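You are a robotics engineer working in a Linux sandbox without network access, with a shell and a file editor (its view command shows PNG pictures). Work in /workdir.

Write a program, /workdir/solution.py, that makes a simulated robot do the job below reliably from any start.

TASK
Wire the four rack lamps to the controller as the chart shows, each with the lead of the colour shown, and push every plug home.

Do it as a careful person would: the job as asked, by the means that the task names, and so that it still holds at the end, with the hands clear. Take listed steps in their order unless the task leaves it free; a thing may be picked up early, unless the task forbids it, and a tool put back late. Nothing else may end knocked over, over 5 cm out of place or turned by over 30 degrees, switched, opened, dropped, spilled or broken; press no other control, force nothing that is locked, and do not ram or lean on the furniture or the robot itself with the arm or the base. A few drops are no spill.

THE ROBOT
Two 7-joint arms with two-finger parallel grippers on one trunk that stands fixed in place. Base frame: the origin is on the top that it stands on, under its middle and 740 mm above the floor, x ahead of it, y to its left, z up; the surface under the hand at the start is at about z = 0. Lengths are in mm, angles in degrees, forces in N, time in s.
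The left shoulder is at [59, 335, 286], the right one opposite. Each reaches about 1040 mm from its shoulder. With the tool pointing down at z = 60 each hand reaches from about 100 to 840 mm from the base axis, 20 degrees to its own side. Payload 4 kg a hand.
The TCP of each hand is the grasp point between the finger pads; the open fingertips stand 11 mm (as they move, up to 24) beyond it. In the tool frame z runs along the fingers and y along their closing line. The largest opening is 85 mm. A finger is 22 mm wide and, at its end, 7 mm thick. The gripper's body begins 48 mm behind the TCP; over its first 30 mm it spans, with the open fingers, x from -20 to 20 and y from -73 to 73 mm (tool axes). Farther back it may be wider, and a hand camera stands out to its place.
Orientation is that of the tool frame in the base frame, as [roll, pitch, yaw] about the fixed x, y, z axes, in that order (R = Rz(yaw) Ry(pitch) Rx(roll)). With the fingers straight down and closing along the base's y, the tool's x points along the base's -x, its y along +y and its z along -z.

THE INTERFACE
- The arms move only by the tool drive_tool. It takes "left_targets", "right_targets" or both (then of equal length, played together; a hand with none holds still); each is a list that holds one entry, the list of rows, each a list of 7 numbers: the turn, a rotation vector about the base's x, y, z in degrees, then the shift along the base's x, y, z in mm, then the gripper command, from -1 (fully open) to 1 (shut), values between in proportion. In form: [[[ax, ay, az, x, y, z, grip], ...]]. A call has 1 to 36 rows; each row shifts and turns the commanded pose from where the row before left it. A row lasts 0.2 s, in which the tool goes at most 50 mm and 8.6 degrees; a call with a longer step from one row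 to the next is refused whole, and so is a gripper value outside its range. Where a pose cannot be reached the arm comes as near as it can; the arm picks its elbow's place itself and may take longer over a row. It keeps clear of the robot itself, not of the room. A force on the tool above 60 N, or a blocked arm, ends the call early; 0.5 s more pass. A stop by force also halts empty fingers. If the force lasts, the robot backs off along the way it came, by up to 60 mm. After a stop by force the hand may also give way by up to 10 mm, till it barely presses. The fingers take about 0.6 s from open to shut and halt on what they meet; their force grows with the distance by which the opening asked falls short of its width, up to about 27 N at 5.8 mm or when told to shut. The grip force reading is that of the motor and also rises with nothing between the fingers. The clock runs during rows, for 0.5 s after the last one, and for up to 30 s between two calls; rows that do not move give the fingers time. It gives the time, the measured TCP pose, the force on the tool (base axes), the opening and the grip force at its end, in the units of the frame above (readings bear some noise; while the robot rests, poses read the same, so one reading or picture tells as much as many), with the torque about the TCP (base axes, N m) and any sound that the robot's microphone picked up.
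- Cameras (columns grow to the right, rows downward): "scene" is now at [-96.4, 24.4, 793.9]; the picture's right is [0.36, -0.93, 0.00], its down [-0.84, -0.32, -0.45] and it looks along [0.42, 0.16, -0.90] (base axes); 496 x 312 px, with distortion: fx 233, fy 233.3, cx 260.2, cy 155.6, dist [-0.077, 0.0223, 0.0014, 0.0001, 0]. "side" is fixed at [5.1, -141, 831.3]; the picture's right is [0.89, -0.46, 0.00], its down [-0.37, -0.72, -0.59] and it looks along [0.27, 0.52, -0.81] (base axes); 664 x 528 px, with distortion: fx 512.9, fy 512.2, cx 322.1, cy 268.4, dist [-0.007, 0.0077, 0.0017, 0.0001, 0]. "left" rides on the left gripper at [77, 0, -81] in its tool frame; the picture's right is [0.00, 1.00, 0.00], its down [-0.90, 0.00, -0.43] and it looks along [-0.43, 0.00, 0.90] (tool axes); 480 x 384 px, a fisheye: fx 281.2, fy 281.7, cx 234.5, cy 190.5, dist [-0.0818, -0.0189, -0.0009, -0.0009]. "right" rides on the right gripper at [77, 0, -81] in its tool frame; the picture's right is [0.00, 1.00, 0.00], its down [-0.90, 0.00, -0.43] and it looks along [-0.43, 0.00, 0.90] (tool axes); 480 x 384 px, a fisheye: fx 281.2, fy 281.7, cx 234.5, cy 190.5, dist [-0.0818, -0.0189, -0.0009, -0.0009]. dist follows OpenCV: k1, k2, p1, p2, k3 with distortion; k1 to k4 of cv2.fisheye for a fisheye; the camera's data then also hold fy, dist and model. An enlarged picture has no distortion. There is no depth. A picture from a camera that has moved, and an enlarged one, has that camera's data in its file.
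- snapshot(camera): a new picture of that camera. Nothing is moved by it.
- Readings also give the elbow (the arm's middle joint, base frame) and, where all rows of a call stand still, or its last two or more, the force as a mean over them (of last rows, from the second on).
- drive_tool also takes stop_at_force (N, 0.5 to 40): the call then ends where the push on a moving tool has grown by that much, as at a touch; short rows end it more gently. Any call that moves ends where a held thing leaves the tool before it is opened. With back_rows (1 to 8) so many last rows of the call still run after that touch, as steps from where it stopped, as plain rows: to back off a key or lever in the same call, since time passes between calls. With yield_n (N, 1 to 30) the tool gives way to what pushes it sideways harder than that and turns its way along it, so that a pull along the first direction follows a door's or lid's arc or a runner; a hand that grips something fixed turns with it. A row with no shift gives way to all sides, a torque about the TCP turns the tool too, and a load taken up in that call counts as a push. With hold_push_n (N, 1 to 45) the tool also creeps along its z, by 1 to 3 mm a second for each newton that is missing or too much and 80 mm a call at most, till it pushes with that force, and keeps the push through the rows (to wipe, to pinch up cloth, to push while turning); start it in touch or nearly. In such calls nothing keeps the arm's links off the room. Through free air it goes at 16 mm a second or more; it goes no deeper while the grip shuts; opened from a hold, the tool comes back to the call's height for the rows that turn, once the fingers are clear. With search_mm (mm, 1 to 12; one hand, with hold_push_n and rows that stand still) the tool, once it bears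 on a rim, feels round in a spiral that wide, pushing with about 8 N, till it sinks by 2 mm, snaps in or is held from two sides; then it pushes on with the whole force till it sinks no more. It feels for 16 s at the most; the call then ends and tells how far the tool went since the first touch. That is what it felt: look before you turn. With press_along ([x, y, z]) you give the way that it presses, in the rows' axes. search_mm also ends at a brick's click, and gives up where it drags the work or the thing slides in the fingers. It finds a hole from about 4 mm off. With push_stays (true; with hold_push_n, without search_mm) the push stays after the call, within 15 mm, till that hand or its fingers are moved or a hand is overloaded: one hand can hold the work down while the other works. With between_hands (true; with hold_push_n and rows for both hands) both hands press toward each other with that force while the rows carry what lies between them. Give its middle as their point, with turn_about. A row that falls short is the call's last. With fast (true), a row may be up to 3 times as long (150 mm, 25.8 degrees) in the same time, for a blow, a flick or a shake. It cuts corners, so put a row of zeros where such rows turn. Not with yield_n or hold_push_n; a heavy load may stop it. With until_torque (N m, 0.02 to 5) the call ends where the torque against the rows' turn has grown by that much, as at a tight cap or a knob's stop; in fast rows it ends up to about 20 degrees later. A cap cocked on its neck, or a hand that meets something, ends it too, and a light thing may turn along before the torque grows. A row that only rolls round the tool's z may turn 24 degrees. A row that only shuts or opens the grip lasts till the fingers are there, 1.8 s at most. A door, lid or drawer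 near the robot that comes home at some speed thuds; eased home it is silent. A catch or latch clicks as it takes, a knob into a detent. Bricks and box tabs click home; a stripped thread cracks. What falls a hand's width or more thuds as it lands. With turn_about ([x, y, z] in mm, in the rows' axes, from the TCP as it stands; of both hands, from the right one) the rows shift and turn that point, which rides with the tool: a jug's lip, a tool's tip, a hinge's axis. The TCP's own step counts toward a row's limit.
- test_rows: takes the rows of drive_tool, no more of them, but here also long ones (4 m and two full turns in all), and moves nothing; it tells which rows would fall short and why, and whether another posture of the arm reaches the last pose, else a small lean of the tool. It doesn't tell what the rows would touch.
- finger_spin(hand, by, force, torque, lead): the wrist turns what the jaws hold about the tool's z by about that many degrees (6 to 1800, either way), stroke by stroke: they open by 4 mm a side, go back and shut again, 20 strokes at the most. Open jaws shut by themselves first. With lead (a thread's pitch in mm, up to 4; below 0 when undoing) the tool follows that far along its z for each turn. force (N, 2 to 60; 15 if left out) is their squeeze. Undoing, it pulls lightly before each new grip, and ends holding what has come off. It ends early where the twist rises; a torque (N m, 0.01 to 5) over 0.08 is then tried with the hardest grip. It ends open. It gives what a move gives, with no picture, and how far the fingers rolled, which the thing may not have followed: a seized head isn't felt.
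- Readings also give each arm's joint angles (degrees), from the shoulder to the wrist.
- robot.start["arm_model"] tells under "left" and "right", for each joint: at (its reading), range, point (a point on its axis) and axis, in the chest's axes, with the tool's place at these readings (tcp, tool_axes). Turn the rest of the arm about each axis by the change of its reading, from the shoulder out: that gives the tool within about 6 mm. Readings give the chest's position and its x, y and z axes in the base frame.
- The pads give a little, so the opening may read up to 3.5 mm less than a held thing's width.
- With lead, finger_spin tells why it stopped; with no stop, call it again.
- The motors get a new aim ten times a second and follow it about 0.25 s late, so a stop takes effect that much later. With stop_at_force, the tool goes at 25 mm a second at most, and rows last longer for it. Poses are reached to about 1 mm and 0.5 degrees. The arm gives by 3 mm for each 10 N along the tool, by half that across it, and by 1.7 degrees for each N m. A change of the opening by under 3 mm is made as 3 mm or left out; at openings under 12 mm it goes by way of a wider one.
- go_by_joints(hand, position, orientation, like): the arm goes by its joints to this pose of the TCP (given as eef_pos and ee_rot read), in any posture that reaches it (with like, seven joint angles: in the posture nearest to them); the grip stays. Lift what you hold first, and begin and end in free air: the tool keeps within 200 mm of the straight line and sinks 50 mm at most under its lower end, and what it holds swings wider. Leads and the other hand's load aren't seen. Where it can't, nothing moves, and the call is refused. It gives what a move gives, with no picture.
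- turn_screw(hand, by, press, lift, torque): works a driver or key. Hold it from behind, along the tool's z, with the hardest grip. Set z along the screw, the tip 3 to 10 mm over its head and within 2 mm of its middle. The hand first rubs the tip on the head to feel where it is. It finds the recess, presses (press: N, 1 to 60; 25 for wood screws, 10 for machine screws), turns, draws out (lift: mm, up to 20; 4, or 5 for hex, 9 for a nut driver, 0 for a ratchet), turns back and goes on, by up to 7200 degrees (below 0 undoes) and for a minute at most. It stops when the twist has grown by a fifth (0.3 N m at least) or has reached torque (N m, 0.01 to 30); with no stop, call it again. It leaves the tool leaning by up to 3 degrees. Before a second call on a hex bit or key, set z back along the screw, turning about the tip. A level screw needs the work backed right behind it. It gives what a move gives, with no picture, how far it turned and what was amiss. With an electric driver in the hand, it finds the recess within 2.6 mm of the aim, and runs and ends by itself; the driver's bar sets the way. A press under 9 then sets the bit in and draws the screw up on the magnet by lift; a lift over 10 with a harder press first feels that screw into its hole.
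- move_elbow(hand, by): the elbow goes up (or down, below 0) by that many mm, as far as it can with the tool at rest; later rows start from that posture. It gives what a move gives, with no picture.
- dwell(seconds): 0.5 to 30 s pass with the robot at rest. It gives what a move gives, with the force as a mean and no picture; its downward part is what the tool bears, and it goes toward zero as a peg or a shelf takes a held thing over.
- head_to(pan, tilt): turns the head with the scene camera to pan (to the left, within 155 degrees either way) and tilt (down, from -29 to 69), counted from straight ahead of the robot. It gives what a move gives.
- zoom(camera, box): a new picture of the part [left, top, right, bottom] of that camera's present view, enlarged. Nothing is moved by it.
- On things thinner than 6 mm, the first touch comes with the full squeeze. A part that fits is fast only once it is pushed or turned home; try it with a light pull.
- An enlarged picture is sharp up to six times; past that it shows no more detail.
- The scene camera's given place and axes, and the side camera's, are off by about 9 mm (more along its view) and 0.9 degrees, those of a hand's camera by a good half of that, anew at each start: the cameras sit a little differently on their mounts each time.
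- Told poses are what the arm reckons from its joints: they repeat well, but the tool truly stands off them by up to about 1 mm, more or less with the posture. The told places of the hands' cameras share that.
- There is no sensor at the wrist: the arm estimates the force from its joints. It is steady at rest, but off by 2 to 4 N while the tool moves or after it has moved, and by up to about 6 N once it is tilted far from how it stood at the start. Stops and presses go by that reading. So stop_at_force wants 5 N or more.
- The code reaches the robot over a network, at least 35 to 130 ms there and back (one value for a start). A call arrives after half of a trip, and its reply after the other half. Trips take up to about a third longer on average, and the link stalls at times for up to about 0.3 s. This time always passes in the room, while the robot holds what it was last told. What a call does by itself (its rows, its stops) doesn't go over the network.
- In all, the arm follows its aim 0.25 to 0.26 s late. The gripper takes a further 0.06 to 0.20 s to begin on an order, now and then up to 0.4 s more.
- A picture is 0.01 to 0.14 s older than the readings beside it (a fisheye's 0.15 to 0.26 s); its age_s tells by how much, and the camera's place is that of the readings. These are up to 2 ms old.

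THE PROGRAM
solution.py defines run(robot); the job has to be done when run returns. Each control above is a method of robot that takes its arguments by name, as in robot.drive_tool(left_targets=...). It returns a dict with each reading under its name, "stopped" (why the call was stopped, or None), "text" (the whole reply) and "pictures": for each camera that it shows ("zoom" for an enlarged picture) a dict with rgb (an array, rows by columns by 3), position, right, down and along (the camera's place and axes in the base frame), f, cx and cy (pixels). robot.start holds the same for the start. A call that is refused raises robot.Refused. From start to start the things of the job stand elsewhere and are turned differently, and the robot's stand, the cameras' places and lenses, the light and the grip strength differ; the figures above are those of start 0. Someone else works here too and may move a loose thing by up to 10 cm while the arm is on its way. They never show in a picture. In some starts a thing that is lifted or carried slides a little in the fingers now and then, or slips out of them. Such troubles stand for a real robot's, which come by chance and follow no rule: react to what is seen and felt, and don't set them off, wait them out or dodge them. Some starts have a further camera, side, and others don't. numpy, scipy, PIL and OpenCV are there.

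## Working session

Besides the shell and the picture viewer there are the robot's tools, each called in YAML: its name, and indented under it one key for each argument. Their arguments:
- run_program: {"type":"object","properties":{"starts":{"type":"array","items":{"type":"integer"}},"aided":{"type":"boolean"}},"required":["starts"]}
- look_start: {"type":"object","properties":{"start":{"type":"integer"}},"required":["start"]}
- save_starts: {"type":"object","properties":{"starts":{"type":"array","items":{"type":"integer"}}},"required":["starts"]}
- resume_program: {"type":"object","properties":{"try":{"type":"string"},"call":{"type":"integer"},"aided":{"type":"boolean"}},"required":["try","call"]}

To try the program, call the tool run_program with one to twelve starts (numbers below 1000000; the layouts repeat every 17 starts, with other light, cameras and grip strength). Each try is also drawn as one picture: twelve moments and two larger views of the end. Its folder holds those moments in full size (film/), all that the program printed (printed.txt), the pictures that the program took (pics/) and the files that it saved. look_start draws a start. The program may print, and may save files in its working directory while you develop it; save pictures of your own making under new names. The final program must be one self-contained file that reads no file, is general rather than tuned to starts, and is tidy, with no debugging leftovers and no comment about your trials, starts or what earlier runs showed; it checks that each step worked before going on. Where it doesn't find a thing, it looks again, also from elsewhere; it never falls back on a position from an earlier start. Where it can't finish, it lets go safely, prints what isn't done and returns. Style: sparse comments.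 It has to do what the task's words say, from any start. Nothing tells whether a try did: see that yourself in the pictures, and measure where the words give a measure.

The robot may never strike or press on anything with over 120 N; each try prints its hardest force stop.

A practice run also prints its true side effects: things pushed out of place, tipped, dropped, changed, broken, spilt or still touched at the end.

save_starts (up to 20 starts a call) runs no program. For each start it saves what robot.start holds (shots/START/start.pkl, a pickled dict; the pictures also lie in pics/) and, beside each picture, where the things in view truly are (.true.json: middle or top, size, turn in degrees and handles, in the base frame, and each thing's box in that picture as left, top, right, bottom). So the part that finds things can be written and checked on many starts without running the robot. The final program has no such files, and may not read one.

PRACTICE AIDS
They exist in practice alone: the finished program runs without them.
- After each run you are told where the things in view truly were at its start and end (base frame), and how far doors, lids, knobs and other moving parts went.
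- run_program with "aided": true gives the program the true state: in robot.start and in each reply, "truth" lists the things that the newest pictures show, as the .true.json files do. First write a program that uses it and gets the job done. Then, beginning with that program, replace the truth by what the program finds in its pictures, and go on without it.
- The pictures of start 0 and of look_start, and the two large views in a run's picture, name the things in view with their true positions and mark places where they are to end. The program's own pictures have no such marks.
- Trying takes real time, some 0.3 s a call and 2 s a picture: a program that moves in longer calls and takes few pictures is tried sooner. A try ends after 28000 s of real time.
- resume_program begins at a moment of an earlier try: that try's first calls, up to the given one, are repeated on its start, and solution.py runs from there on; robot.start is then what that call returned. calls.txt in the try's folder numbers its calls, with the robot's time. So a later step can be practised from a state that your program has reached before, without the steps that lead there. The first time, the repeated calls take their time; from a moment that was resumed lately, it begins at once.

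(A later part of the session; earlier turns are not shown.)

View /workdir/v/m.png

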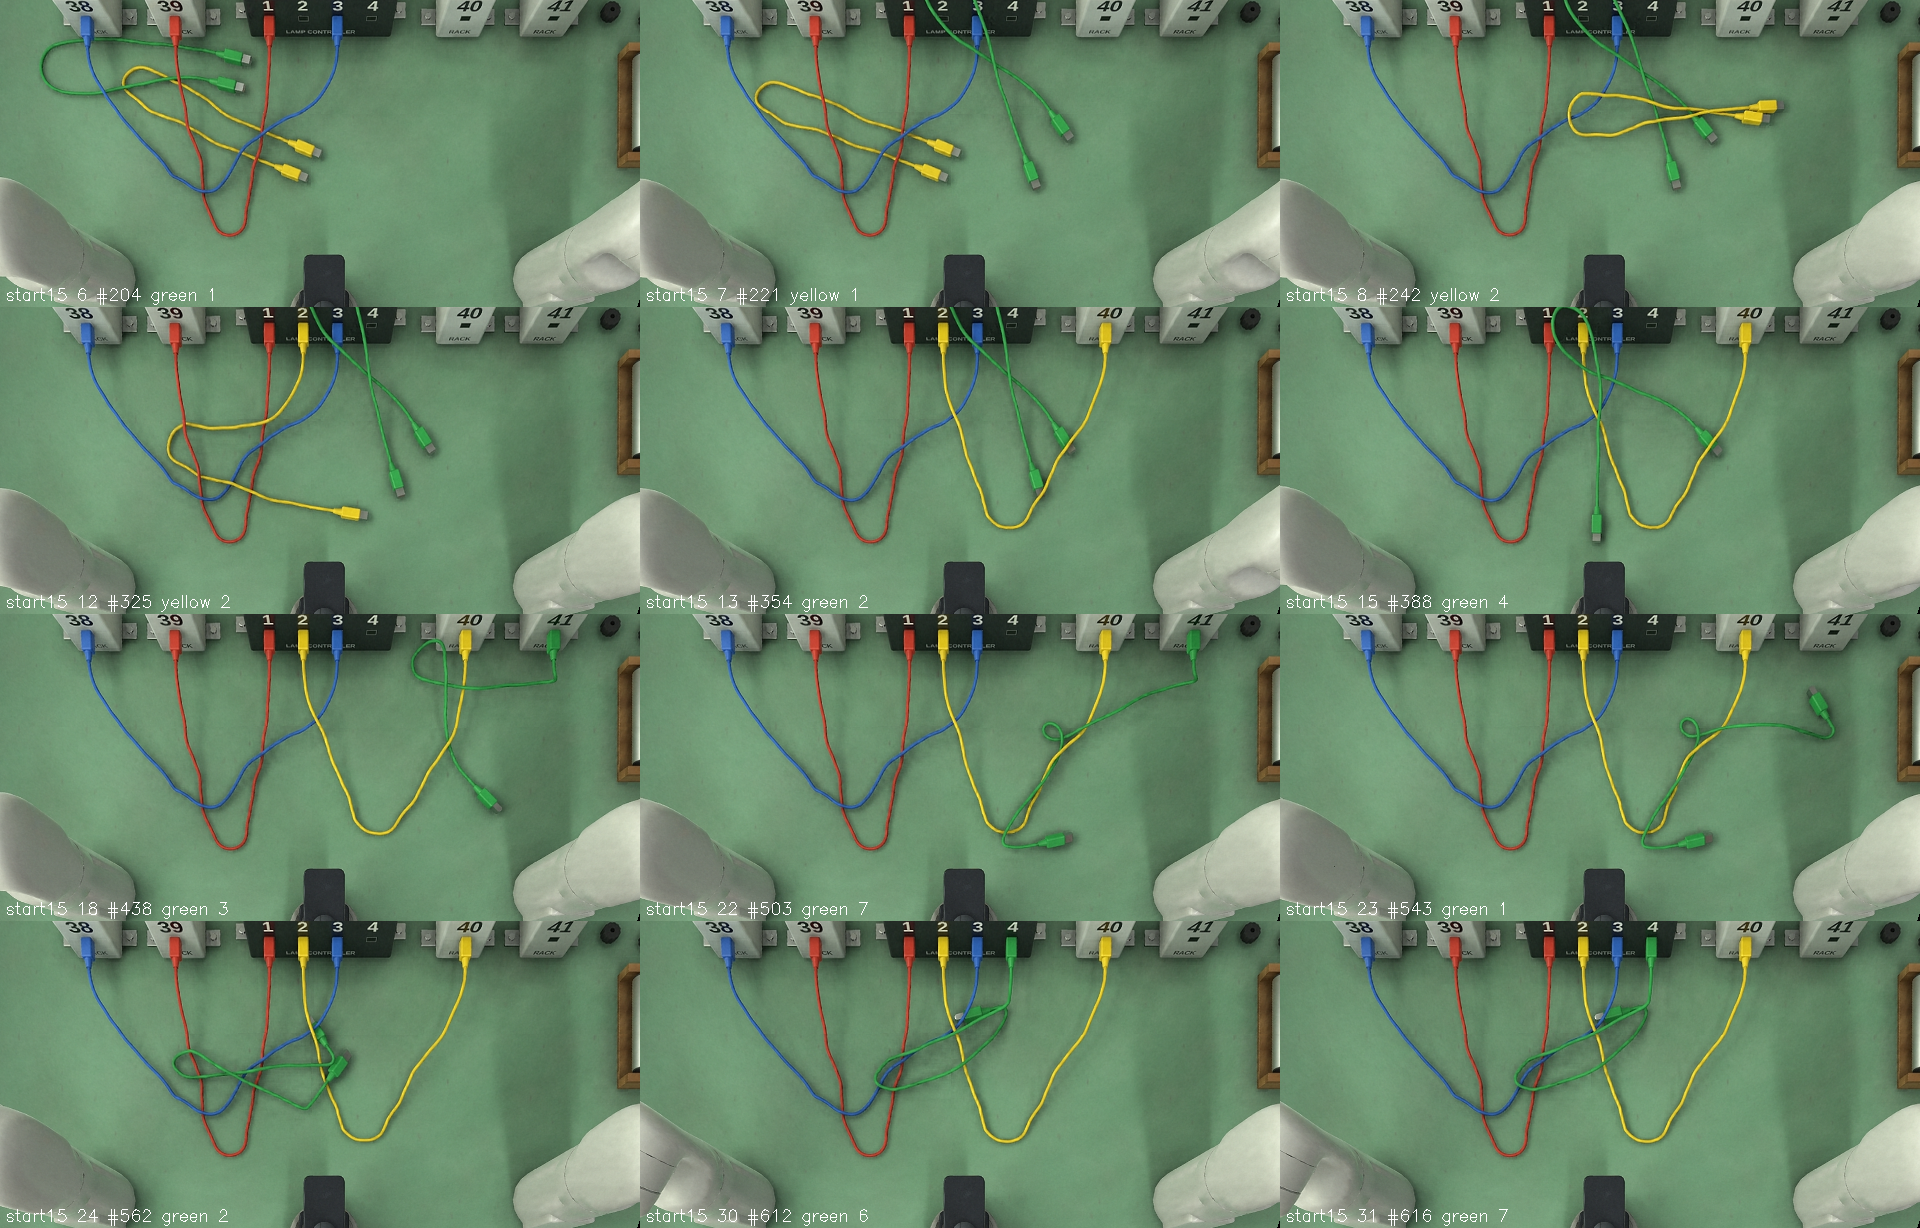

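```bash
cd /workdir && wc -l src/*.py && cat build.sh && cat src/a_base.py src/b_arm.py
```

```text
   216 src/a_base.py
   336 src/b_arm.py
   149 src/c_rack.py
   295 src/d_plugs.py
   222 src/e_survey.py
   127 src/f_grasp.py
   346 src/g_plan.py
   321 src/h_job.py
    41 src/z_dev.py
  2053 total
#!/bin/bash
cd /workdir
python3 - "$1" <<'PY'
import glob,sys
parts=[open(f).read().rstrip('\n') for f in sorted(glob.glob('src/[a-w]_*.py'))]
s='\n\n\n'.join(parts)+'\n'
if sys.argv[1]=='final':
    s=''.join(l for l in s.splitlines(True) if not l.rstrip().endswith('#D'))
else:
    s+=open('src/z_dev.py').read()
    if sys.argv[1]: s+=open(sys.argv[1]).read()
open('solution.py','w').write(s); compile(s,'solution.py','exec'); print(len(s.splitlines()),'lines')
PY
"""Wires the rack lamps to the controller as the wiring chart shows.

Lengths are in mm, angles in degrees. A plug's frame lies in the middle of its body,
with x towards the nose and z up. A socket's frame lies in its mouth, with x inwards.
"""
import collections
import contextlib
import functools
import itertools
from dataclasses import dataclass

import cv2
import numpy as np
from scipy import ndimage, optimize
from scipy.spatial import KDTree
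from scipy.spatial.transform import Rotation

UP = np.array([0.0, 0.0, 1.0])
FINGERS_DOWN = np.diag([-1.0, 1.0, -1.0])

# Sizes of the parts.
BODY = np.array([28.0, 15.0, 14.0])
BODY_ROUNDING = 2.3
NOSE = np.array([13.0, 12.0, 8.0])
RELIEF_LENGTH, RELIEF_RADII = 12.0, (5.2, 3.4)
CORD_RADIUS, LEAD_LENGTH = 2.25, 610.0
TIP, TAIL = BODY[0] / 2 + NOSE[0], BODY[0] / 2 + RELIEF_LENGTH
MOUTH = np.array([13.0, 9.0])
SOCKET_HEIGHT = 45.0
PORT_PITCH = 48.0
DOME_HEIGHT = 105.0
BOX_HEIGHT, LAMP_WIDTH, CONTROLLER_WIDTH = 86.0, 64.0, 206.0

CARRY_HEIGHT, TRAVEL_HEIGHT, SWING_HEIGHT = 75.0, 190.0, 400.0
HAND_LENGTH = 330.0  # from the fingertips to the wrist
ROLL = 62.0  # enough to tip a plug onto its next side
CORD_STEP = 6.0
STIFF_LENGTH = 65.0  # pinched within this of its middle, a plug follows the fingers
HANGING_LENGTH = 240.0  # within this of a socket, a cord may be off the bench
NO_WAY = 1000.0

# Colours, as shares of red, green and blue.
BENCH_COLOUR = np.array([0.298, 0.397, 0.305])
COLOURS = {"red": np.array([0.61, 0.22, 0.17]), "yellow": np.array([0.47, 0.42, 0.11]),
           "blue": np.array([0.165, 0.305, 0.53]), "green": np.array([0.205, 0.535, 0.26])}


class Trouble(Exception):
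    """A step did not work."""


# ---------------------------------------------------------------- geometry

def unit(v):
    return v / np.linalg.norm(v, axis=-1, keepdims=True)


def wrap(angle):
    return (angle + 180.0) % 360.0 - 180.0


def turn(rotvec):
    return Rotation.from_rotvec(rotvec, degrees=True).as_matrix()


def rotvec(matrix):
    return Rotation.from_matrix(matrix).as_rotvec(degrees=True)


def axes(heading, pitch=0.0, roll=0.0):
    """Frame whose x points along the heading, raised by pitch."""
    return Rotation.from_euler("ZYX", [heading, -pitch, roll], degrees=True).as_matrix()


def hand_axes(heading, tilt=0.0, lean=0.0):
    """Fingers down, camera behind; tilt swings the tips forward, lean to the left."""
    return axes(heading, 0.0, lean) @ axes(0.0, tilt) @ FINGERS_DOWN


def heading_of(v):
    v = np.asarray(v)
    return np.degrees(np.arctan2(v[..., 1], v[..., 0]))


def direction(heading):
    angle = np.radians(heading)
    return np.stack([np.cos(angle), np.sin(angle), np.zeros_like(angle)], axis=-1)


@dataclass
class Pose:
    p: np.ndarray
    R: np.ndarray

    def __matmul__(self, other):
        return Pose(self.p + self.R @ other.p, self.R @ other.R)

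    def inverse(self):
        return Pose(-self.R.T @ self.p, self.R.T)

    def to_world(self, points):
        return np.asarray(points, float) @ self.R.T + self.p

    def to_local(self, points):
        return (np.asarray(points, float) - self.p) @ self.R

    def shifted(self, d):
        return Pose(self.p + d, self.R)

    def ahead(self, distance):
        return self.shifted(self.R[:, 0] * distance)

    def at_height(self, z):
        return Pose(np.array([self.p[0], self.p[1], z]), self.R)

    @property
    def heading(self):
        return heading_of(self.R[:, 0])

    @property
    def pitch(self):
        return np.degrees(np.arcsin(self.R[2, 0]))


def between(start, targets, step=15.0, angle=4.0):
    """Evenly spaced poses along straight moves from start through the targets."""
    poses = []
    for target in targets:
        shift, spin = target.p - start.p, rotvec(target.R @ start.R.T)
        n = int(max(np.linalg.norm(shift) / step, np.linalg.norm(spin) / angle)) + 1
        poses += [Pose(start.p + shift * k / n, turn(spin * k / n) @ start.R) for k in range(1, n + 1)]
        start = target
    return poses


def is_among(place, places, distance):
    return any(np.linalg.norm(place - other) < distance for other in places)


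def cheapest(cost, good, places, count):
    """Indices of the cheapest good places that lie well apart."""
    found = []
    while good.any() and len(found) < count:
        found.append(np.argmin(np.where(good, cost, np.inf)))
        good = good & (np.linalg.norm(places - places[found[-1]], axis=1) > 70)
    return found


def box_corners(pose, half):
    return pose.to_world(np.array(list(itertools.product((-1, 1), repeat=3))) * half)


def box_distance(points, pose, half):
    d = np.abs(pose.to_local(points)) - half
    return np.linalg.norm(np.maximum(d, 0), axis=-1) + np.minimum(d.max(axis=-1), 0)


# ---------------------------------------------------------------- cameras

class View:
    """A picture with its camera, whose told place is corrected by the mount error."""

    def __init__(self, picture, error=np.zeros(6), pose=None):
        self.picture = picture
        self.rgb = picture["rgb"]
        told = np.column_stack([picture[k] for k in ("right", "down", "along")])
        self.told = pose or Pose(np.array(picture["position"], float), turn(rotvec(told)))
        self.correct(error)
        self.focal = np.array([picture["f"], picture.get("fy", picture["f"])])
        self.centre = np.array([picture["cx"], picture["cy"]])
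        self.size = np.array(self.rgb.shape[1::-1])

    def correct(self, error):
        self.pose = self.told @ Pose(error[:3], turn(error[3:]))

    def project(self, points):
        c = self.pose.to_local(points)
        xy = c[..., :2] / np.maximum(c[..., 2:], 1e-3)
        r = np.maximum(np.linalg.norm(xy, axis=-1, keepdims=True), 1e-9)
        k = self.picture.get("dist")
        if self.picture.get("model") == "fisheye":
            t = np.minimum(np.arctan(r), 1.3)
            xy = xy / r * t * (1 + k[0] * t ** 2 + k[1] * t ** 4 + k[2] * t ** 6 + k[3] * t ** 8)
        elif k is not None:
            xy = xy * (1 + k[0] * r ** 2 + k[1] * r ** 4 + k[4] * r ** 6)
        return xy * self.focal + self.centre

    def rays(self, pixels):
        xy = (np.asarray(pixels, float) - self.centre) / self.focal
        k = self.picture.get("dist")
        if k is not None:
            undo = cv2.fisheye.undistortPoints if self.picture["model"] == "fisheye" else cv2.undistortPoints
            xy = undo(xy.reshape(-1, 1, 2), np.eye(3), np.asarray(k, float)).reshape(xy.shape)
        return unit(np.concatenate([xy, np.ones_like(xy[..., :1])], axis=-1)) @ self.pose.R.T

    def at_height(self, pixels, z):
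        d = self.rays(pixels)
        return self.pose.p + d * (z - self.pose.p[2]) / np.minimum(d[..., 2:], -1e-6)

    def sees(self, points, margin=0.0):
        uv = self.project(points)
        return np.all((uv >= margin) & (uv <= self.size - 1 - margin), axis=-1)

    def sample(self, image, points):
        uv = np.clip(self.project(points), -10, 3000).astype(np.float32)
        return cv2.remap(image, uv[..., 0], uv[..., 1], cv2.INTER_LINEAR)

    def box_round(self, points, margin=0.0):
        """The part of the picture that holds the points."""
        uv = np.clip(self.project(points), 0, self.size - 1)
        low, high = uv.min(axis=0), uv.max(axis=0)
        half = np.minimum(np.maximum((high - low) / 2 + margin, self.size / 12), (self.size - 1) / 2)
        middle = np.clip((low + high) / 2, half, self.size - 1 - half)
        return [float(v) for v in (*(middle - half), *(middle + half))]


# ---------------------------------------------------------------- arms

@functools.cache
def hand_outline(gap):
    """Points on the outside of the hand, in the tool frame."""
    tip, inner = np.sqrt(57.5 ** 2 - (gap / 2 - 5.7) ** 2) - 33.0, gap / 2
    profile = np.array([(11, inner + 7.5, tip), (11, inner + 7.5, tip - 13), (11, inner + 14, tip - 19),
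                        (12, inner + 17, tip - 34), (19, inner + 32, tip - 48), (20, 67, -60), (22, 67, -80)])
    along = np.linspace(0, len(profile) - 1, 19)
    profile = np.column_stack([np.interp(along, range(len(profile)), c) for c in profile.T])
    points = [profile * [sx, sy, 1] for sx in (-1, 0, 1) for sy in (-1, 1)]
    points += [[(sx * 11, sy * inner, tip) for sx in (-1, 0, 1) for sy in (-1, 1)]]
    points += [[(sx * 20, sy * 15, z) for sx in (-1, 1) for sy in (-1, 0, 1) for z in (-25, -45, -65)]]
    ring = np.radians(np.arange(0, 360, 30))
    points += [np.column_stack([r * np.cos(ring), r * np.sin(ring), np.full(12, z)])
               for r, z in ((42, -78), (62, -100), (62, -130), (50, -180), (50, -240), (55, -310))]
    points += [np.array(list(itertools.product((62, 83, 104), (-17, 0, 17), (-73, -112))))]
    return np.vstack(points).astype(float)


class Kinematics:
    """The arm's joints, for many postures at once."""

    def __init__(self, model, chest):
        self.zero = np.array(model["at"], float)
        self.limits = np.array(model["range"], float)
        self.points = chest.to_world(model["point"])
        self.axes = unit(np.array(model["axis"])) @ chest.R.T
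        self.tool = chest @ Pose(np.array(model["tcp"]), turn(rotvec(np.array(model["tool_axes"]).T)))
        self.shoulder = self.points[1]
        self.wrist = self.tool.to_local(self.points[5])
        self.cross = np.array([np.cross(np.eye(3), a) for a in self.axes])

    def forward(self, q):
        R, t = np.tile(np.eye(3), (len(q), 1, 1)), np.zeros((len(q), 3))
        points, spins = [], []
        for angle, point, axis, K in zip(np.radians(q - self.zero).T, self.points, self.axes, self.cross):
            points.append(R @ point + t)
            spins.append(R @ axis)
            a = angle[:, None, None]
            R = R @ (np.eye(3) + np.sin(a) * K + (1 - np.cos(a)) * (K @ K))
            t = points[-1] - R @ point
        return R @ self.tool.p + t, R @ self.tool.R, np.stack(points, 1), np.stack(spins, 1)

    def step(self, q, pose):
        """One least-motion step towards the pose, which is how the arm itself follows rows."""
        p, R, points, spins = self.forward(q)
        J = np.concatenate([np.cross(spins, p[:, None] - points) / 300, spins], axis=2)
        error = np.hstack([(pose.p - p) / 300, np.radians(rotvec(pose.R @ R.transpose(0, 2, 1)))])
        dq = np.degrees(J @ np.linalg.solve(J.transpose(0, 2, 1) @ J + 1e-4 * np.eye(6), error[..., None]))[..., 0]
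        dq /= np.maximum(np.abs(dq).max(axis=1, keepdims=True) / 25, 1)
        return q + dq, 300 * np.linalg.norm(error, axis=1)

    def postures(self, pose, count=120):
        low, high = np.array([[-90, 5, -70, 50, -180, -90, -180], [90, 60, 70, 135, 180, 90, 180]])
        q = np.random.default_rng(0).uniform(low, high, (count, 7))
        for _ in range(24):
            q, miss = self.step(q, pose)
        q = wrap(q)
        return q[(miss < 0.5) & np.all((q > self.limits[:, 0]) & (q < self.limits[:, 1]), axis=1)]


class Room:
    """What the hands keep clear of: the boxes, the chart behind them and the wall at the bench's left end."""

    def __init__(self):
        self.boxes = []
        self.front = 380.0
        self.middle = 100.0
        self.left_bound = 550.0

    def parking(self, side):
        return np.array([460.0, max(430, self.middle + 330) if side == "left" else -430, 390.0])

    def clearance(self, points, boxes=()):
        """Least distance to the fixed things, over the last axis of points."""
        back = np.maximum(self.front + 75 + 0.55 * points[..., 2] - points[..., 0], points[..., 2] - 290)
        distances = [back, self.left_bound + 20 - points[..., 1]]
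        distances += [box_distance(points, *box) for box in (*self.boxes, *boxes)]
        return np.min(distances, axis=0).min(axis=-1)


class Arm:
    def __init__(self, link, room, side):
        self.link, self.room, self.side = link, room, side
        start = link.state
        chest = Pose(np.array(start["chest position"], float), np.array(start["chest axes"], float).T)
        self.kinematics = Kinematics(start["arm_model"][side], chest)
        self.aim = self.pose
        self.opening = self.gap
        self.lens = start["pictures"][side]
        self.mount = self.pose.inverse() @ View(self.lens).pose
        self.mount_error = np.zeros(6)

    @property
    def pose(self):
        state = self.link.state
        return Pose(np.array(state[self.side + "_eef_pos"], float),
                    Rotation.from_euler("xyz", state[self.side + "_ee_rot"], degrees=True).as_matrix())

    @property
    def joints(self):
        return np.array(self.link.state[self.side + "_joint angles"], float)

    @property
    def gap(self):
        return self.link.state[self.side + "_finger_gap"]

    @property
    def force(self):
        return np.array(self.link.state[self.side + "_force"], float)

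    # ---- moving

    def play(self, poses, rest=0, **options):
        """Drives through the poses, one a row. Tells whether the rows ran to their end."""
        grip = float(np.clip(1 - self.opening / 42.5, -1, 1))
        poses = between(self.aim, poses, 48.0, 8.4)
        poses += [poses[-1] if poses else self.aim] * rest
        for first in range(0, len(poses), 36):
            part = [self.aim, *poses[first:first + 36]]
            rows = [[*map(float, rotvec(b.R @ a.R.T)), *map(float, b.p - a.p), grip] for a, b in itertools.pairwise(part)]
            reply = self.link.call("drive_tool", **{self.side + "_targets": [rows]}, **options)
            if reply["stopped"] or "out of reach" in reply["text"]:
                self.aim = self.pose
                return False
            self.aim = part[-1]
        return True

    def move(self, *targets, step=35.0, rest=0, **options):
        return self.play(between(self.aim, targets, step, 7.0), rest, **options)

    def go(self, *targets, **options):
        if not self.move(*targets, **options):
            raise Trouble(f"the {self.side} hand did not get where it was going")

    def settle(self, target):
        """Comes to rest right at the target, in free air."""
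        self.go(target, rest=2)
        self.aim = self.pose
        if np.linalg.norm(self.aim.p - target.p) > 0.5:
            self.go(target, rest=2)

    def set_gap(self, gap):
        self.opening = gap
        self.play([], rest=2)

    def rise(self):
        """Draws the fingers out along their length and goes up to where the hand can travel."""
        if self.aim.p[2] < TRAVEL_HEIGHT - 1:
            out = self.aim.shifted(-self.aim.R[:, 2] * np.clip(110 - self.aim.p[2], 0, 50))
            if not self.move(out, out.at_height(TRAVEL_HEIGHT)):
                self.retreat()

    def open_space(self, height):
        return Pose(np.array([330.0, 0.3 * self.kinematics.shoulder[1], height]), self.aim.R)

    def retreat(self):
        """Gets out of a tight posture, towards the space ahead of the chest."""
        self.move(self.open_space(TRAVEL_HEIGHT + 40), stop_at_force=15)

    def travel(self, targets):
        """Goes over the first target and down to it, in a posture that suits the later ones."""
        self.rise()
        for station in (self.aim, self.aim.at_height(SWING_HEIGHT), self.open_space(SWING_HEIGHT), None):
            if station is None:
                self.retreat()
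            elif not self.is_at(station, 30, 180) and self.way_cost([station]) < NO_WAY / 2:
                self.go(station)
            for height in (TRAVEL_HEIGHT, SWING_HEIGHT):
                over = self.drawn_in(targets[0].at_height(max(targets[0].p[2], height)))
                if self.take_posture([over, *targets]):
                    return self.go(over, targets[0], rest=2)
        raise Trouble(f"the {self.side} hand finds no way")

    def drawn_in(self, pose):
        """The pose, moved level towards the shoulder if it is at the end of the arm's reach."""
        out = pose.to_world(self.kinematics.wrist) - self.kinematics.shoulder
        excess = np.hypot(out[0], out[1]) - np.sqrt(712 ** 2 - out[2] ** 2)
        return pose.shifted(-max(excess, 0) * unit(out * [1, 1, 0]))

    def take_posture(self, targets):
        """Swings to the first target if that eases the way on. Tells whether the way can now be followed."""
        direct = self.way_cost(targets)
        q, cost = self.best_postures(targets)
        cost = cost + np.abs(q - self.joints).max(axis=1, initial=0) / 120
        for k in np.argsort(cost)[:25]:
            if cost[k] > min(direct - 2, NO_WAY / 2):
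                break
            if self.swing_is_clear(q[k]) and self.swing(targets[0], q[k]):
                break
        return self.way_cost(targets) < NO_WAY / 2

    def swing(self, pose, q):
        angles = Rotation.from_matrix(pose.R).as_euler("xyz", degrees=True)
        try:
            reply = self.link.call("go_by_joints", hand=self.side, position=pose.p.tolist(),
                                   orientation=angles.tolist(), like=q.tolist())
        except Trouble:
            return False
        arrived = not reply["stopped"] and np.linalg.norm(self.pose.p - pose.p) < 4
        self.aim = pose if arrived else self.pose
        if not arrived:
            raise Trouble(f"the {self.side} arm was stopped on its way")
        return True

    def park(self):
        self.rise()
        poses = [Pose(self.room.parking(self.side), hand_axes(heading)) for heading in range(-150, 181, 30)]
        costs = [self.way_cost([pose]) for pose in poses]
        self.travel([poses[np.argmin(costs) if min(costs) < NO_WAY / 2 else 5]])

    # ---- what the arm can do

    def room_for_wrist(self, wrists):
        """How far wrists are from meeting the other arm, which is parked."""
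        upper_arm = self.kinematics.shoulder[:2] * [1, -1.04] + [40, 0]
        hand = self.room.parking("right" if self.side == "left" else "left")[:2]
        return np.minimum(np.linalg.norm(wrists[:, :2] - upper_arm, axis=1) - 175,
                          np.linalg.norm(wrists[:, :2] - hand, axis=1) - 150)

    def reaches(self, wrists, margin=0.0):
        """A quick test of places for the wrist."""
        distance = np.linalg.norm(wrists - self.kinematics.shoulder, axis=1)
        return np.min([distance - 248, 728 - distance, self.room_for_wrist(wrists) - 12], axis=0) > margin

    def spans(self, targets, margin=0.0):
        return self.reaches(np.array([t.to_world(self.kinematics.wrist) for t in targets]), margin).all()

    def strain(self, q):
        """Cost of postures: near a joint's end, with the elbow swung aside, or short of room."""
        low, high = self.kinematics.limits.T
        margin = np.minimum(q - low, high - q)
        margin[:, 3] = np.minimum(2.5 * (high[3] - q[:, 3]), q[:, 3] - 12)
        joints = self.kinematics.forward(q)[2]
        shoulder, elbow, wrist = self.kinematics.shoulder, joints[:, 3], joints[:, 5]
        pole = np.hypot(np.maximum(elbow[:, 0], 0), elbow[:, 1])
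        room = np.stack([elbow[:, 2] - 400, self.room.left_bound - 70 - elbow[:, 1], elbow[:, 1] + 600,
                         elbow[:, 0] + 40, pole - 130, self.room_for_wrist(wrist)], axis=1) / 3
        margin = np.hstack([margin, room])
        aside = (unit(np.cross(wrist - shoulder, UP)) * (elbow - shoulder)).sum(axis=1)
        return (np.maximum(22 - margin, 0) ** 2).sum(axis=1) / 60 + (aside / 170) ** 2 + NO_WAY * (margin < 4).any(axis=1)

    def follow(self, q, start, targets):
        """The cost of following the targets from each of the postures."""
        worst, travel, step = np.zeros(len(q)), np.zeros(len(q)), self.kinematics.step
        for pose in between(start, targets, 25.0, 6.0):
            before = q
            q, miss = step(step(step(q, pose)[0], pose)[0], pose)
            swing = np.abs(q - before).max(axis=1)
            worst = np.maximum(worst, self.strain(q) + NO_WAY * (miss > 1) + np.maximum(swing - 9, 0))
            travel += swing
            if worst.min() > NO_WAY / 2:
                break
        return worst + travel / 200

    def way_cost(self, targets):
        return float(self.follow(self.joints[None], self.aim, targets)[0])

    def best_postures(self, targets):
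        """Postures at the first target with the cost of going on through the others."""
        q = self.kinematics.postures(targets[0]) if self.spans(targets) else np.zeros((0, 7))
        return q, self.follow(q, targets[0], targets) if len(q) else np.zeros(0)

    def least_cost(self, targets):
        return float(self.best_postures(targets)[1].min(initial=NO_WAY))

    def swing_is_clear(self, q):
        way = self.joints + np.linspace(0, 1, 24)[:, None] * (q - self.joints)
        p, R, joints, _ = self.kinematics.forward(way)
        points = np.einsum("nij,kj->nki", R, hand_outline(self.opening)) + p[:, None]
        low = min(points[0, :, 2].min(), points[-1, :, 2].min(), 150.0) - 25
        clear = self.room.clearance(points)
        elbow = joints[:, 3]
        return (points[..., 2].min() > low and clear.min() > min(clear[0], clear[-1], 40.0) - 10
                and elbow[:, 1].max() < max(self.room.left_bound - 70, elbow[0, 1] + 5) and elbow[:, 2].min() > 400)

    def is_at(self, pose, distance, angle):
        return np.linalg.norm(self.aim.p - pose.p) < distance and np.linalg.norm(rotvec(pose.R @ self.aim.R.T)) < angle

    def look(self, points, margin=5.0):
        """An enlarged picture of the points."""
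        box = View(self.lens, self.mount_error, self.pose @ self.mount).box_round(points, margin)
        return View(self.link.call("zoom", camera=self.side, box=box)["pictures"]["zoom"], self.mount_error)


class Head:
    def __init__(self, link):
        self.link = link
        self.picture = link.state["pictures"]["scene"]
        self.mount_error = np.zeros(6)

    @property
    def view(self):
        return View(self.picture, self.mount_error)

    def turn_to(self, pan, tilt):
        self.link.call("head_to", pan=float(pan), tilt=float(tilt))
        self.picture = self.link.call("snapshot", camera="scene")["pictures"]["scene"]

    def look(self, points, margin=2.0):
        box = self.view.box_round(points, margin)
        return View(self.link.call("zoom", camera="scene", box=box)["pictures"]["zoom"], self.mount_error)

    def top_view(self, low, high):
        """The bench between two corners, a millimetre to a pixel, put together from enlarged pictures."""
        x, y = np.meshgrid(np.arange(high[0], low[0], -1.0), np.arange(high[1], low[1], -1.0), indexing="ij")
        points, rgb = np.dstack([x, y, np.zeros(x.shape)]), np.zeros((*x.shape, 3), np.uint8)
        halves = [(slice(0, n // 2), slice(n // 2, n)) for n in x.shape]
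        for part in itertools.product(*halves):
            view = self.look(points[part][::10, ::10].reshape(-1, 3), 4.0)
            rgb[part] = view.sample(view.rgb, points[part])
        eye = self.view.pose.p
        return View({"rgb": rgb, "position": eye, "right": (0, -1, 0), "down": (-1, 0, 0), "along": (0, 0, -1),
                     "f": eye[2], "cx": high[1] - eye[1], "cy": high[0] - eye[0]})


class Link:
    """The robot, its newest readings and what it has heard."""

    def __init__(self, robot):
        self.robot = robot
        self.state = dict(robot.start)
        self.heard = collections.Counter()

    def call(self, name, **arguments):
        try:
            reply = getattr(self.robot, name)(**arguments)
        except self.robot.Refused as refusal:
            raise Trouble(f"{name} was refused ({refusal})") from refusal
        self.state.update(reply)
        sounds = " ".join(line for line in reply["text"].splitlines() if line.startswith("heard"))
        self.heard.update(word for word in ("snap", "pop") if word in sounds)
        return reply
```

```bash
cd /workdir && cat src/h_job.py
```

```text
# ---------------------------------------------------------------- the job

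class Job(Planner):
    def __init__(self, robot):
        super().__init__(robot)
        self.misfits, self.narrow, self.undone = (collections.Counter() for _ in range(3))
        self.in_doubt = self.pulled = False

    def wire(self):
        for _ in range(70):
            if self.in_doubt or self.link.heard["pop"] or self.all_plugged:
                self.attempt(self.check_all)
            if not self.all_plugged:
                self.attempt(self.work_on_next_lead)
            elif not self.in_doubt:
                return

    @property
    def all_plugged(self):
        return all(socket.plugged for socket in self.sockets)

    def attempt(self, step):
        try:
            step()
        except Trouble as trouble:
            print(f"Trying again: {trouble}.")
            self.let_go()

    def work_on_next_lead(self):
        self.use()
        self.find_plugs()
        colour = self.next_lead()
        self.steps[colour] += 1
        log("LEAD", colour, self.steps[colour])  #D
        if self.steps[colour] > 6 and colour in self.fixed_leads() and self.undone[colour] < 2:
            return self.start_afresh(colour)
        if not self.loose_plugs(colour):
            self.look_again(colour)
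        plan = self.approach(colour)
        self.grip(plan.arm, plan.grasp)
        if plan.hoists or colour != self.uppermost:
            self.uppermost = None
        if plan.socket:
            self.connect(plan)
        else:
            self.relocate(plan)

    # ---- taking and moving

    def approach(self, colour):
        """Hovers over a grasp and plans anew from a close look, till the plan holds."""
        plan = self.plan(colour)
        try:
            for self.haste in (0, 2, 5, 9, 14, 20):
                arm, way = plan.arm, self.whole_way(plan)
                self.use(arm)
                arm.opening = plan.grasp.opening
                if self.can_go_on(arm, way) < 12:
                    arm.go(way[0], rest=2)
                else:
                    arm.travel(way)
                if not self.look_closer(plan) and self.steps[colour] % 3:
                    raise Trouble(f"the {colour} lead is not where it was")
                plan = self.plan(colour)
                way = self.whole_way(plan)
                looked = self.best_sight(box_corners(plan.grasp.thing, [16, 20, 0])) is self.sights[-1]
                if looked and plan.arm is arm and arm.is_at(way[0], 16, 16) and self.can_go_on(arm, way) < 30:
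                    return plan
            raise Trouble(f"no grasp of the {colour} lead stands up to a close look")
        finally:
            self.tried.append(plan.grasp.thing.p)

    def grip(self, arm, grasp):
        """Goes down and shuts the fingers, and notes where the thing then is between them."""
        thing = grasp.thing
        arm.opening = grasp.opening
        arm.settle(grasp.approach[1])
        if not arm.move(grasp.hand, step=4, stop_at_force=9):
            arm.move(arm.aim.shifted(-arm.aim.R[:, 2] * 1.5))
        if grasp.depth + arm.pose.to_local(grasp.hand.p)[2] > DEEPEST + 1.5:
            raise Trouble("the fingers met something on their way down")
        arm.set_gap(0)
        log("  grip gap", arm.gap, self.link.state[arm.side + "_finger_force"], (arm.pose.to_local(thing.p) - grasp.held.p).round(1))  #D
        if not max(grasp.width - 4, 0.7) < arm.gap < grasp.width + 2.3:
            arm.set_gap(max(grasp.opening, arm.gap + 4))
            raise Trouble("the fingers did not close on what they should")
        grasp.hand, grasp.held = arm.pose, Pose(arm.pose.to_local(thing.p) * [1, 0, 1], grasp.held.R)

    def carry(self, arm, targets):
        """Moves what the hand holds, and goes back a little if the lead pulls."""
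        arm.go(targets[0], step=12.0)
        poses = between(arm.aim, targets[1:], 8.0, 7.0)
        done = arm.play(poses, stop_at_force=7)
        if arm.gap < 0.7:
            raise Trouble("the lead slipped out of the fingers")
        if not done:
            self.pulled = True
            reached = int(np.argmin([np.linalg.norm(pose.p - arm.aim.p) for pose in poses]))
            arm.play(poses[max(reached - 8, 0):reached][::-1])
            raise Trouble("the lead caught on something")

    def lay_down(self, arm, target):
        arm.move(target, step=5.0, stop_at_force=8)
        arm.set_gap(max(arm.gap + 11, 20))
        arm.rise()

    def relocate(self, plan):
        colour, way = plan.plug.colour, self.carry_way(plan.arm, plan.grasp, plan.goals)
        self.hoists[colour] += plan.hoists
        self.carry(plan.arm, way[:-1])
        self.lay_down(plan.arm, way[-1])
        if plan.hoists:
            self.uppermost = colour
        if is_among(plan.plug.pose.p, self.on_edge, 25):
            self.rolls[colour] += plan.rolls
            self.on_edge = [] if plan.grasp.behind else [plan.goals[-1].p]

    def set_aside(self, arm, plug, grasp):
        """Draws the held plug back from its socket and lays it where it can be gripped afresh."""
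        if arm.opening == 0 and arm.move(arm.aim.shifted(-35 * self.boxes[2].pose.R[:, 0]), step=5.0, stop_at_force=25):
            grasp.hand, grasp.covered = arm.aim, False
            plug.pose = grasp.thing
            for _, (over, end) in self.destinations(arm, plug, grasp, 0.0, 4):
                way = self.carry_way(arm, grasp, [over.at_height(CARRY_HEIGHT), end])
                if arm.way_cost(way) < NO_WAY / 2:
                    self.carry(arm, way[:-1])
                    plug.pose = end
                    return self.lay_down(arm, way[-1])
        self.let_go()

    def let_go(self):
        """Lays down whatever a hand holds and lifts the hand clear."""
        for arm in self.working:
            with contextlib.suppress(Trouble):
                if arm.opening == 0 and arm.gap > 0.7:
                    place = np.array([min(arm.aim.p[0], self.room.front - 90), arm.aim.p[1], arm.aim.p[2]])
                    low = Pose(place, arm.aim.R).at_height(tip_drop(arm.aim.R, 26) + 4)
                    if arm.move(Pose(place, arm.aim.R), stop_at_force=10) and arm.way_cost([low]) < NO_WAY / 2:
                        arm.move(low, stop_at_force=8)
                if arm.opening == 0:
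                    arm.set_gap(26)
                arm.rise()

    # ---- plugging in

    def connect(self, plan):
        arm, socket, colour = plan.arm, plan.socket, plan.plug.colour
        self.narrow[colour] += arm.gap < ON_EDGE
        if arm.gap < ON_EDGE and self.narrow[colour] % 4:
            self.on_edge.append(plan.plug.pose.p)
            arm.set_gap(plan.grasp.opening)
            raise Trouble(f"the {colour} plug lies on its side")
        self.carry(arm, self.carry_way(plan.arm, plan.grasp, plan.goals)[:-1])
        try:
            self.plug_in(arm, socket, plan.grasp.held)
        except Trouble:
            if arm.gap < 0.7:
                socket.plugged = self.in_doubt = True
            else:
                self.set_aside(arm, plan.plug, plan.grasp)
            if self.misfits[colour] >= 2:
                self.misfits[colour] = 0
                self.on_edge.append(plan.plug.pose.p)
            raise
        self.steps[colour] = self.narrow[colour] = self.misfits[colour] = 0
        self.tried, self.on_edge = [], []
        self.release(arm)
        self.check(arm, socket)

    def plug_in(self, arm, socket, gripped):
        for higher in (0, 2.5, -2.5):
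            held, mouth = self.line_up(arm, socket, gripped)
            mouth = mouth.shifted(higher * UP)
            arm.settle(mouth.ahead(-3 - TIP) @ held.inverse())
            if self.push_home(arm, mouth, held):
                socket.plugged = True
                return
        self.misfits[socket.colour] += 1
        raise Trouble(f"the {socket.colour} plug does not go into {socket}")

    def release(self, arm):
        arm.set_gap(31)
        arm.go(arm.aim.shifted(-arm.aim.R[:, 2] * 40), rest=2)

    def line_up(self, arm, socket, gripped):
        """Brings the held plug before the socket and looks. Gives its pose in the hand and the mouth's pose."""
        arm.go(socket.plug_at(-11) @ gripped.inverse(), step=4.0, rest=2)
        expected = arm.pose @ gripped
        sight = self.sight(arm, np.vstack([box_corners(expected, [36, 14, 10]), box_corners(socket.pose, [0, 16, 14])]))
        tries = [fit_plug(sight.view, sight.shares[socket.colour], expected, [2.5, 0.8, 2, 0.05, 6, 0.3],
                          expected @ Pose(np.array([0, 0, -sunk]), axes(0, 3 * sunk)), gripped=True) for sunk in (0, 4)]
        pose, support = tries[tries[1][1] > tries[0][1] + 0.03]
        slide = expected.inverse() @ pose
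        log("  held", desc(slide), round(support, 2), "gap", arm.gap)  #D
        mouth, pixel = socket.pose, sight_socket(sight.view, socket.pose, socket.framed, (3, 3))
        if pixel is not None:
            ray = sight.view.rays(pixel)
            mouth = Pose(sight.view.pose.p + ray * ((mouth.p - sight.view.pose.p) @ ray), mouth.R)
        log("  mouth", pixel is not None, (mouth.p - socket.pose.p).round(2))  #D
        held = gripped @ slide
        home = mouth.ahead(NOSE[0] - TIP) @ held.inverse()
        if (support < 0.55 or np.linalg.norm(slide.p) > 6 or abs(slide.pitch) > 16
                or self.room.clearance(home.to_world(hand_outline(15))) < 0.5):
            raise Trouble(f"the {socket.colour} plug has slid in the fingers")
        return held, mouth

    def push_home(self, arm, mouth, held, latched=False):
        """Wiggles the plug in till it snaps, giving way to side forces, and seats it firmly. Tells whether it is home."""
        def hand_at(depth, aside=(0, 0), rock=(0, 0)):
            return (mouth @ Pose(np.r_[depth - 3, aside], axes(*rock))).ahead(3 - TIP) @ held.inverse()

        def measured_depth():
            return mouth.to_local((arm.pose @ held).ahead(TIP).p)[0]

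        rest, snaps, depth = arm.force, self.link.heard["snap"], measured_depth()
        asked, aside, stalls, push = depth + 6, np.zeros(2), 0, 0.0
        circle = np.array([(1, 0), (0, 1), (-1, 0), (0, -1), (0, 0)])
        while asked < 40 and (push < 16 if latched else stalls < 6):
            shake = 1.5 + 0.4 * stalls if depth < 4 else 0.7
            rock = np.array([1.5 + 0.3 * stalls, 3.0 + 1.2 * stalls]) * (depth > 4 or stalls > 2)
            wiggle = [hand_at(asked, aside + shake * c, rock * c) for c in circle for _ in range(1 + (stalls > 0))]
            arm.play(wiggle[-1:] * 2 if latched else wiggle)
            if arm.gap < 0.7:
                raise Trouble("the plug slipped out of the fingers")
            force = (arm.force - rest) @ mouth.R
            push, depth = -force[0], measured_depth()
            latched = latched or self.link.heard["snap"] > snaps
            wanted = 8 + 1.5 * stalls if depth < 2.5 else 19 + 1.5 * stalls
            stalls += push > wanted - 3
            asked += np.clip((wanted - push) / 1.4, -4, 4)
            aside = np.clip(aside + 0.3 * force[1:], -5, 5)
            log("    push", round(depth, 1), force.round(0), stalls, latched)  #D
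        arm.move(hand_at(depth + 1, aside / 2), step=4.0)
        return latched or depth > NOSE[0] + 1

    # ---- checking

    def shortfall(self, arm, socket):
        """How far the plug in a socket stands out from home, or None if there is no plug."""
        sight = self.sight(arm, box_corners(socket.home, [36, 20, 15]))
        share = sight.shares[socket.colour]
        tries = [fit_plug(sight.view, share, socket.home, [8, 0.7, 0.3, 1, 1.2, 2], socket.plug_at(depth))
                 for depth in (NOSE[0], 8.0, 3.0)]
        pose, support = max(tries, key=lambda t: t[1])
        filled = (sight.read(share, socket.home.to_world(patch(range(-14, 1, 2), range(-6, 7, 2), BODY[2] / 2))) > 0.4).mean()
        log("  check", socket, desc(socket.home.inverse() @ pose), round(support, 2), round(filled, 2))  #D
        if support > 0.35 and filled > 0.25:
            return -socket.home.to_local(pose.p)[0]
        return 3.0 if filled > 0.6 else None

    def grip_in_socket(self, arm, socket, short):
        held = plug_in_hand(-7, 8, 20)
        grasp = Grasp(socket.home.ahead(-short) @ held.inverse(), held, BODY[1], 31, 0.0)
        self.grip(arm, grasp)
        return grasp

    def check(self, arm, socket, push_anyway=False):
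        """Looks whether a socket's plug sits right against the face, and pushes it again if it does not."""
        self.in_doubt, was_in_doubt = True, self.in_doubt
        short = self.shortfall(arm, socket)
        for tolerance in (-np.inf if push_anyway else 1.0, 3.5):
            if short is not None and short > tolerance:
                grasp = self.grip_in_socket(arm, socket, short)
                self.push_home(arm, socket.pose, grasp.held, latched=short < 3.5)
                self.release(arm)
                short = self.shortfall(arm, socket)
        socket.plugged = short is not None and short < 3.5
        if short is not None and not socket.plugged:
            self.set_aside(arm, Plug(socket.colour, socket.home, 1.0), self.grip_in_socket(arm, socket, short))
        self.in_doubt = was_in_doubt
        arm.rise()

    def visit(self, socket):
        """Brings a hand over a socket's plug."""
        way = [socket.home @ plug_in_hand(-7, 8, 60).inverse(), socket.plug_at(-22) @ plug_in_hand(-7, 8, 20).inverse()]
        for arm in sorted(self.arms, key=lambda a: a.least_cost(way) + (0 if a in self.working else 5)):
            with contextlib.suppress(Trouble):
                self.use(arm)
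                arm.opening = 31
                arm.travel(way)
                return arm
        raise Trouble(f"no hand gets to {socket}")

    def check_all(self):
        """Looks at every plug once more. If a cord was pulled on the way, the last round pushes them all again."""
        self.pulled |= self.link.heard["pop"] > 0
        self.in_doubt, self.link.heard["pop"] = True, 0
        last_round = self.all_plugged
        for socket in self.sockets[::-1]:
            if socket.plugged:
                self.check(self.visit(socket), socket, self.pulled and last_round)
        self.in_doubt = False

    def start_afresh(self, colour):
        """Unplugs a lead whose other end will not come, so that it can be lifted clear."""
        socket = next(s for s in self.sockets if s.colour == colour and s.plugged)
        self.undone[colour] += 1
        arm = self.visit(socket)
        grasp = self.grip_in_socket(arm, socket, 0.0)
        self.steps[colour], self.hoists[colour], self.uppermost = 0, 0, None
        self.in_doubt = True
        self.set_aside(arm, Plug(colour, socket.home, 1.0), grasp)

    def finish(self):
        self.let_go()
        with contextlib.suppress(Trouble):
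            self.use()
        for socket in self.sockets:
            if not socket.plugged:
                print(f"Not done: no {socket.colour or 'matching'} plug is home in {socket}.")


def run(robot):
    job = Job(robot)
    try:
        job.survey()
        log("SURVEY", [(s.colour[0], *s.pose.p.round(1).tolist()) for s in job.sockets], [a.mount_error.round(1) for a in job.arms])  #D
        job.wire()
    except Trouble as trouble:
        print(f"The job is not done: {trouble}.")
    job.finish()
```

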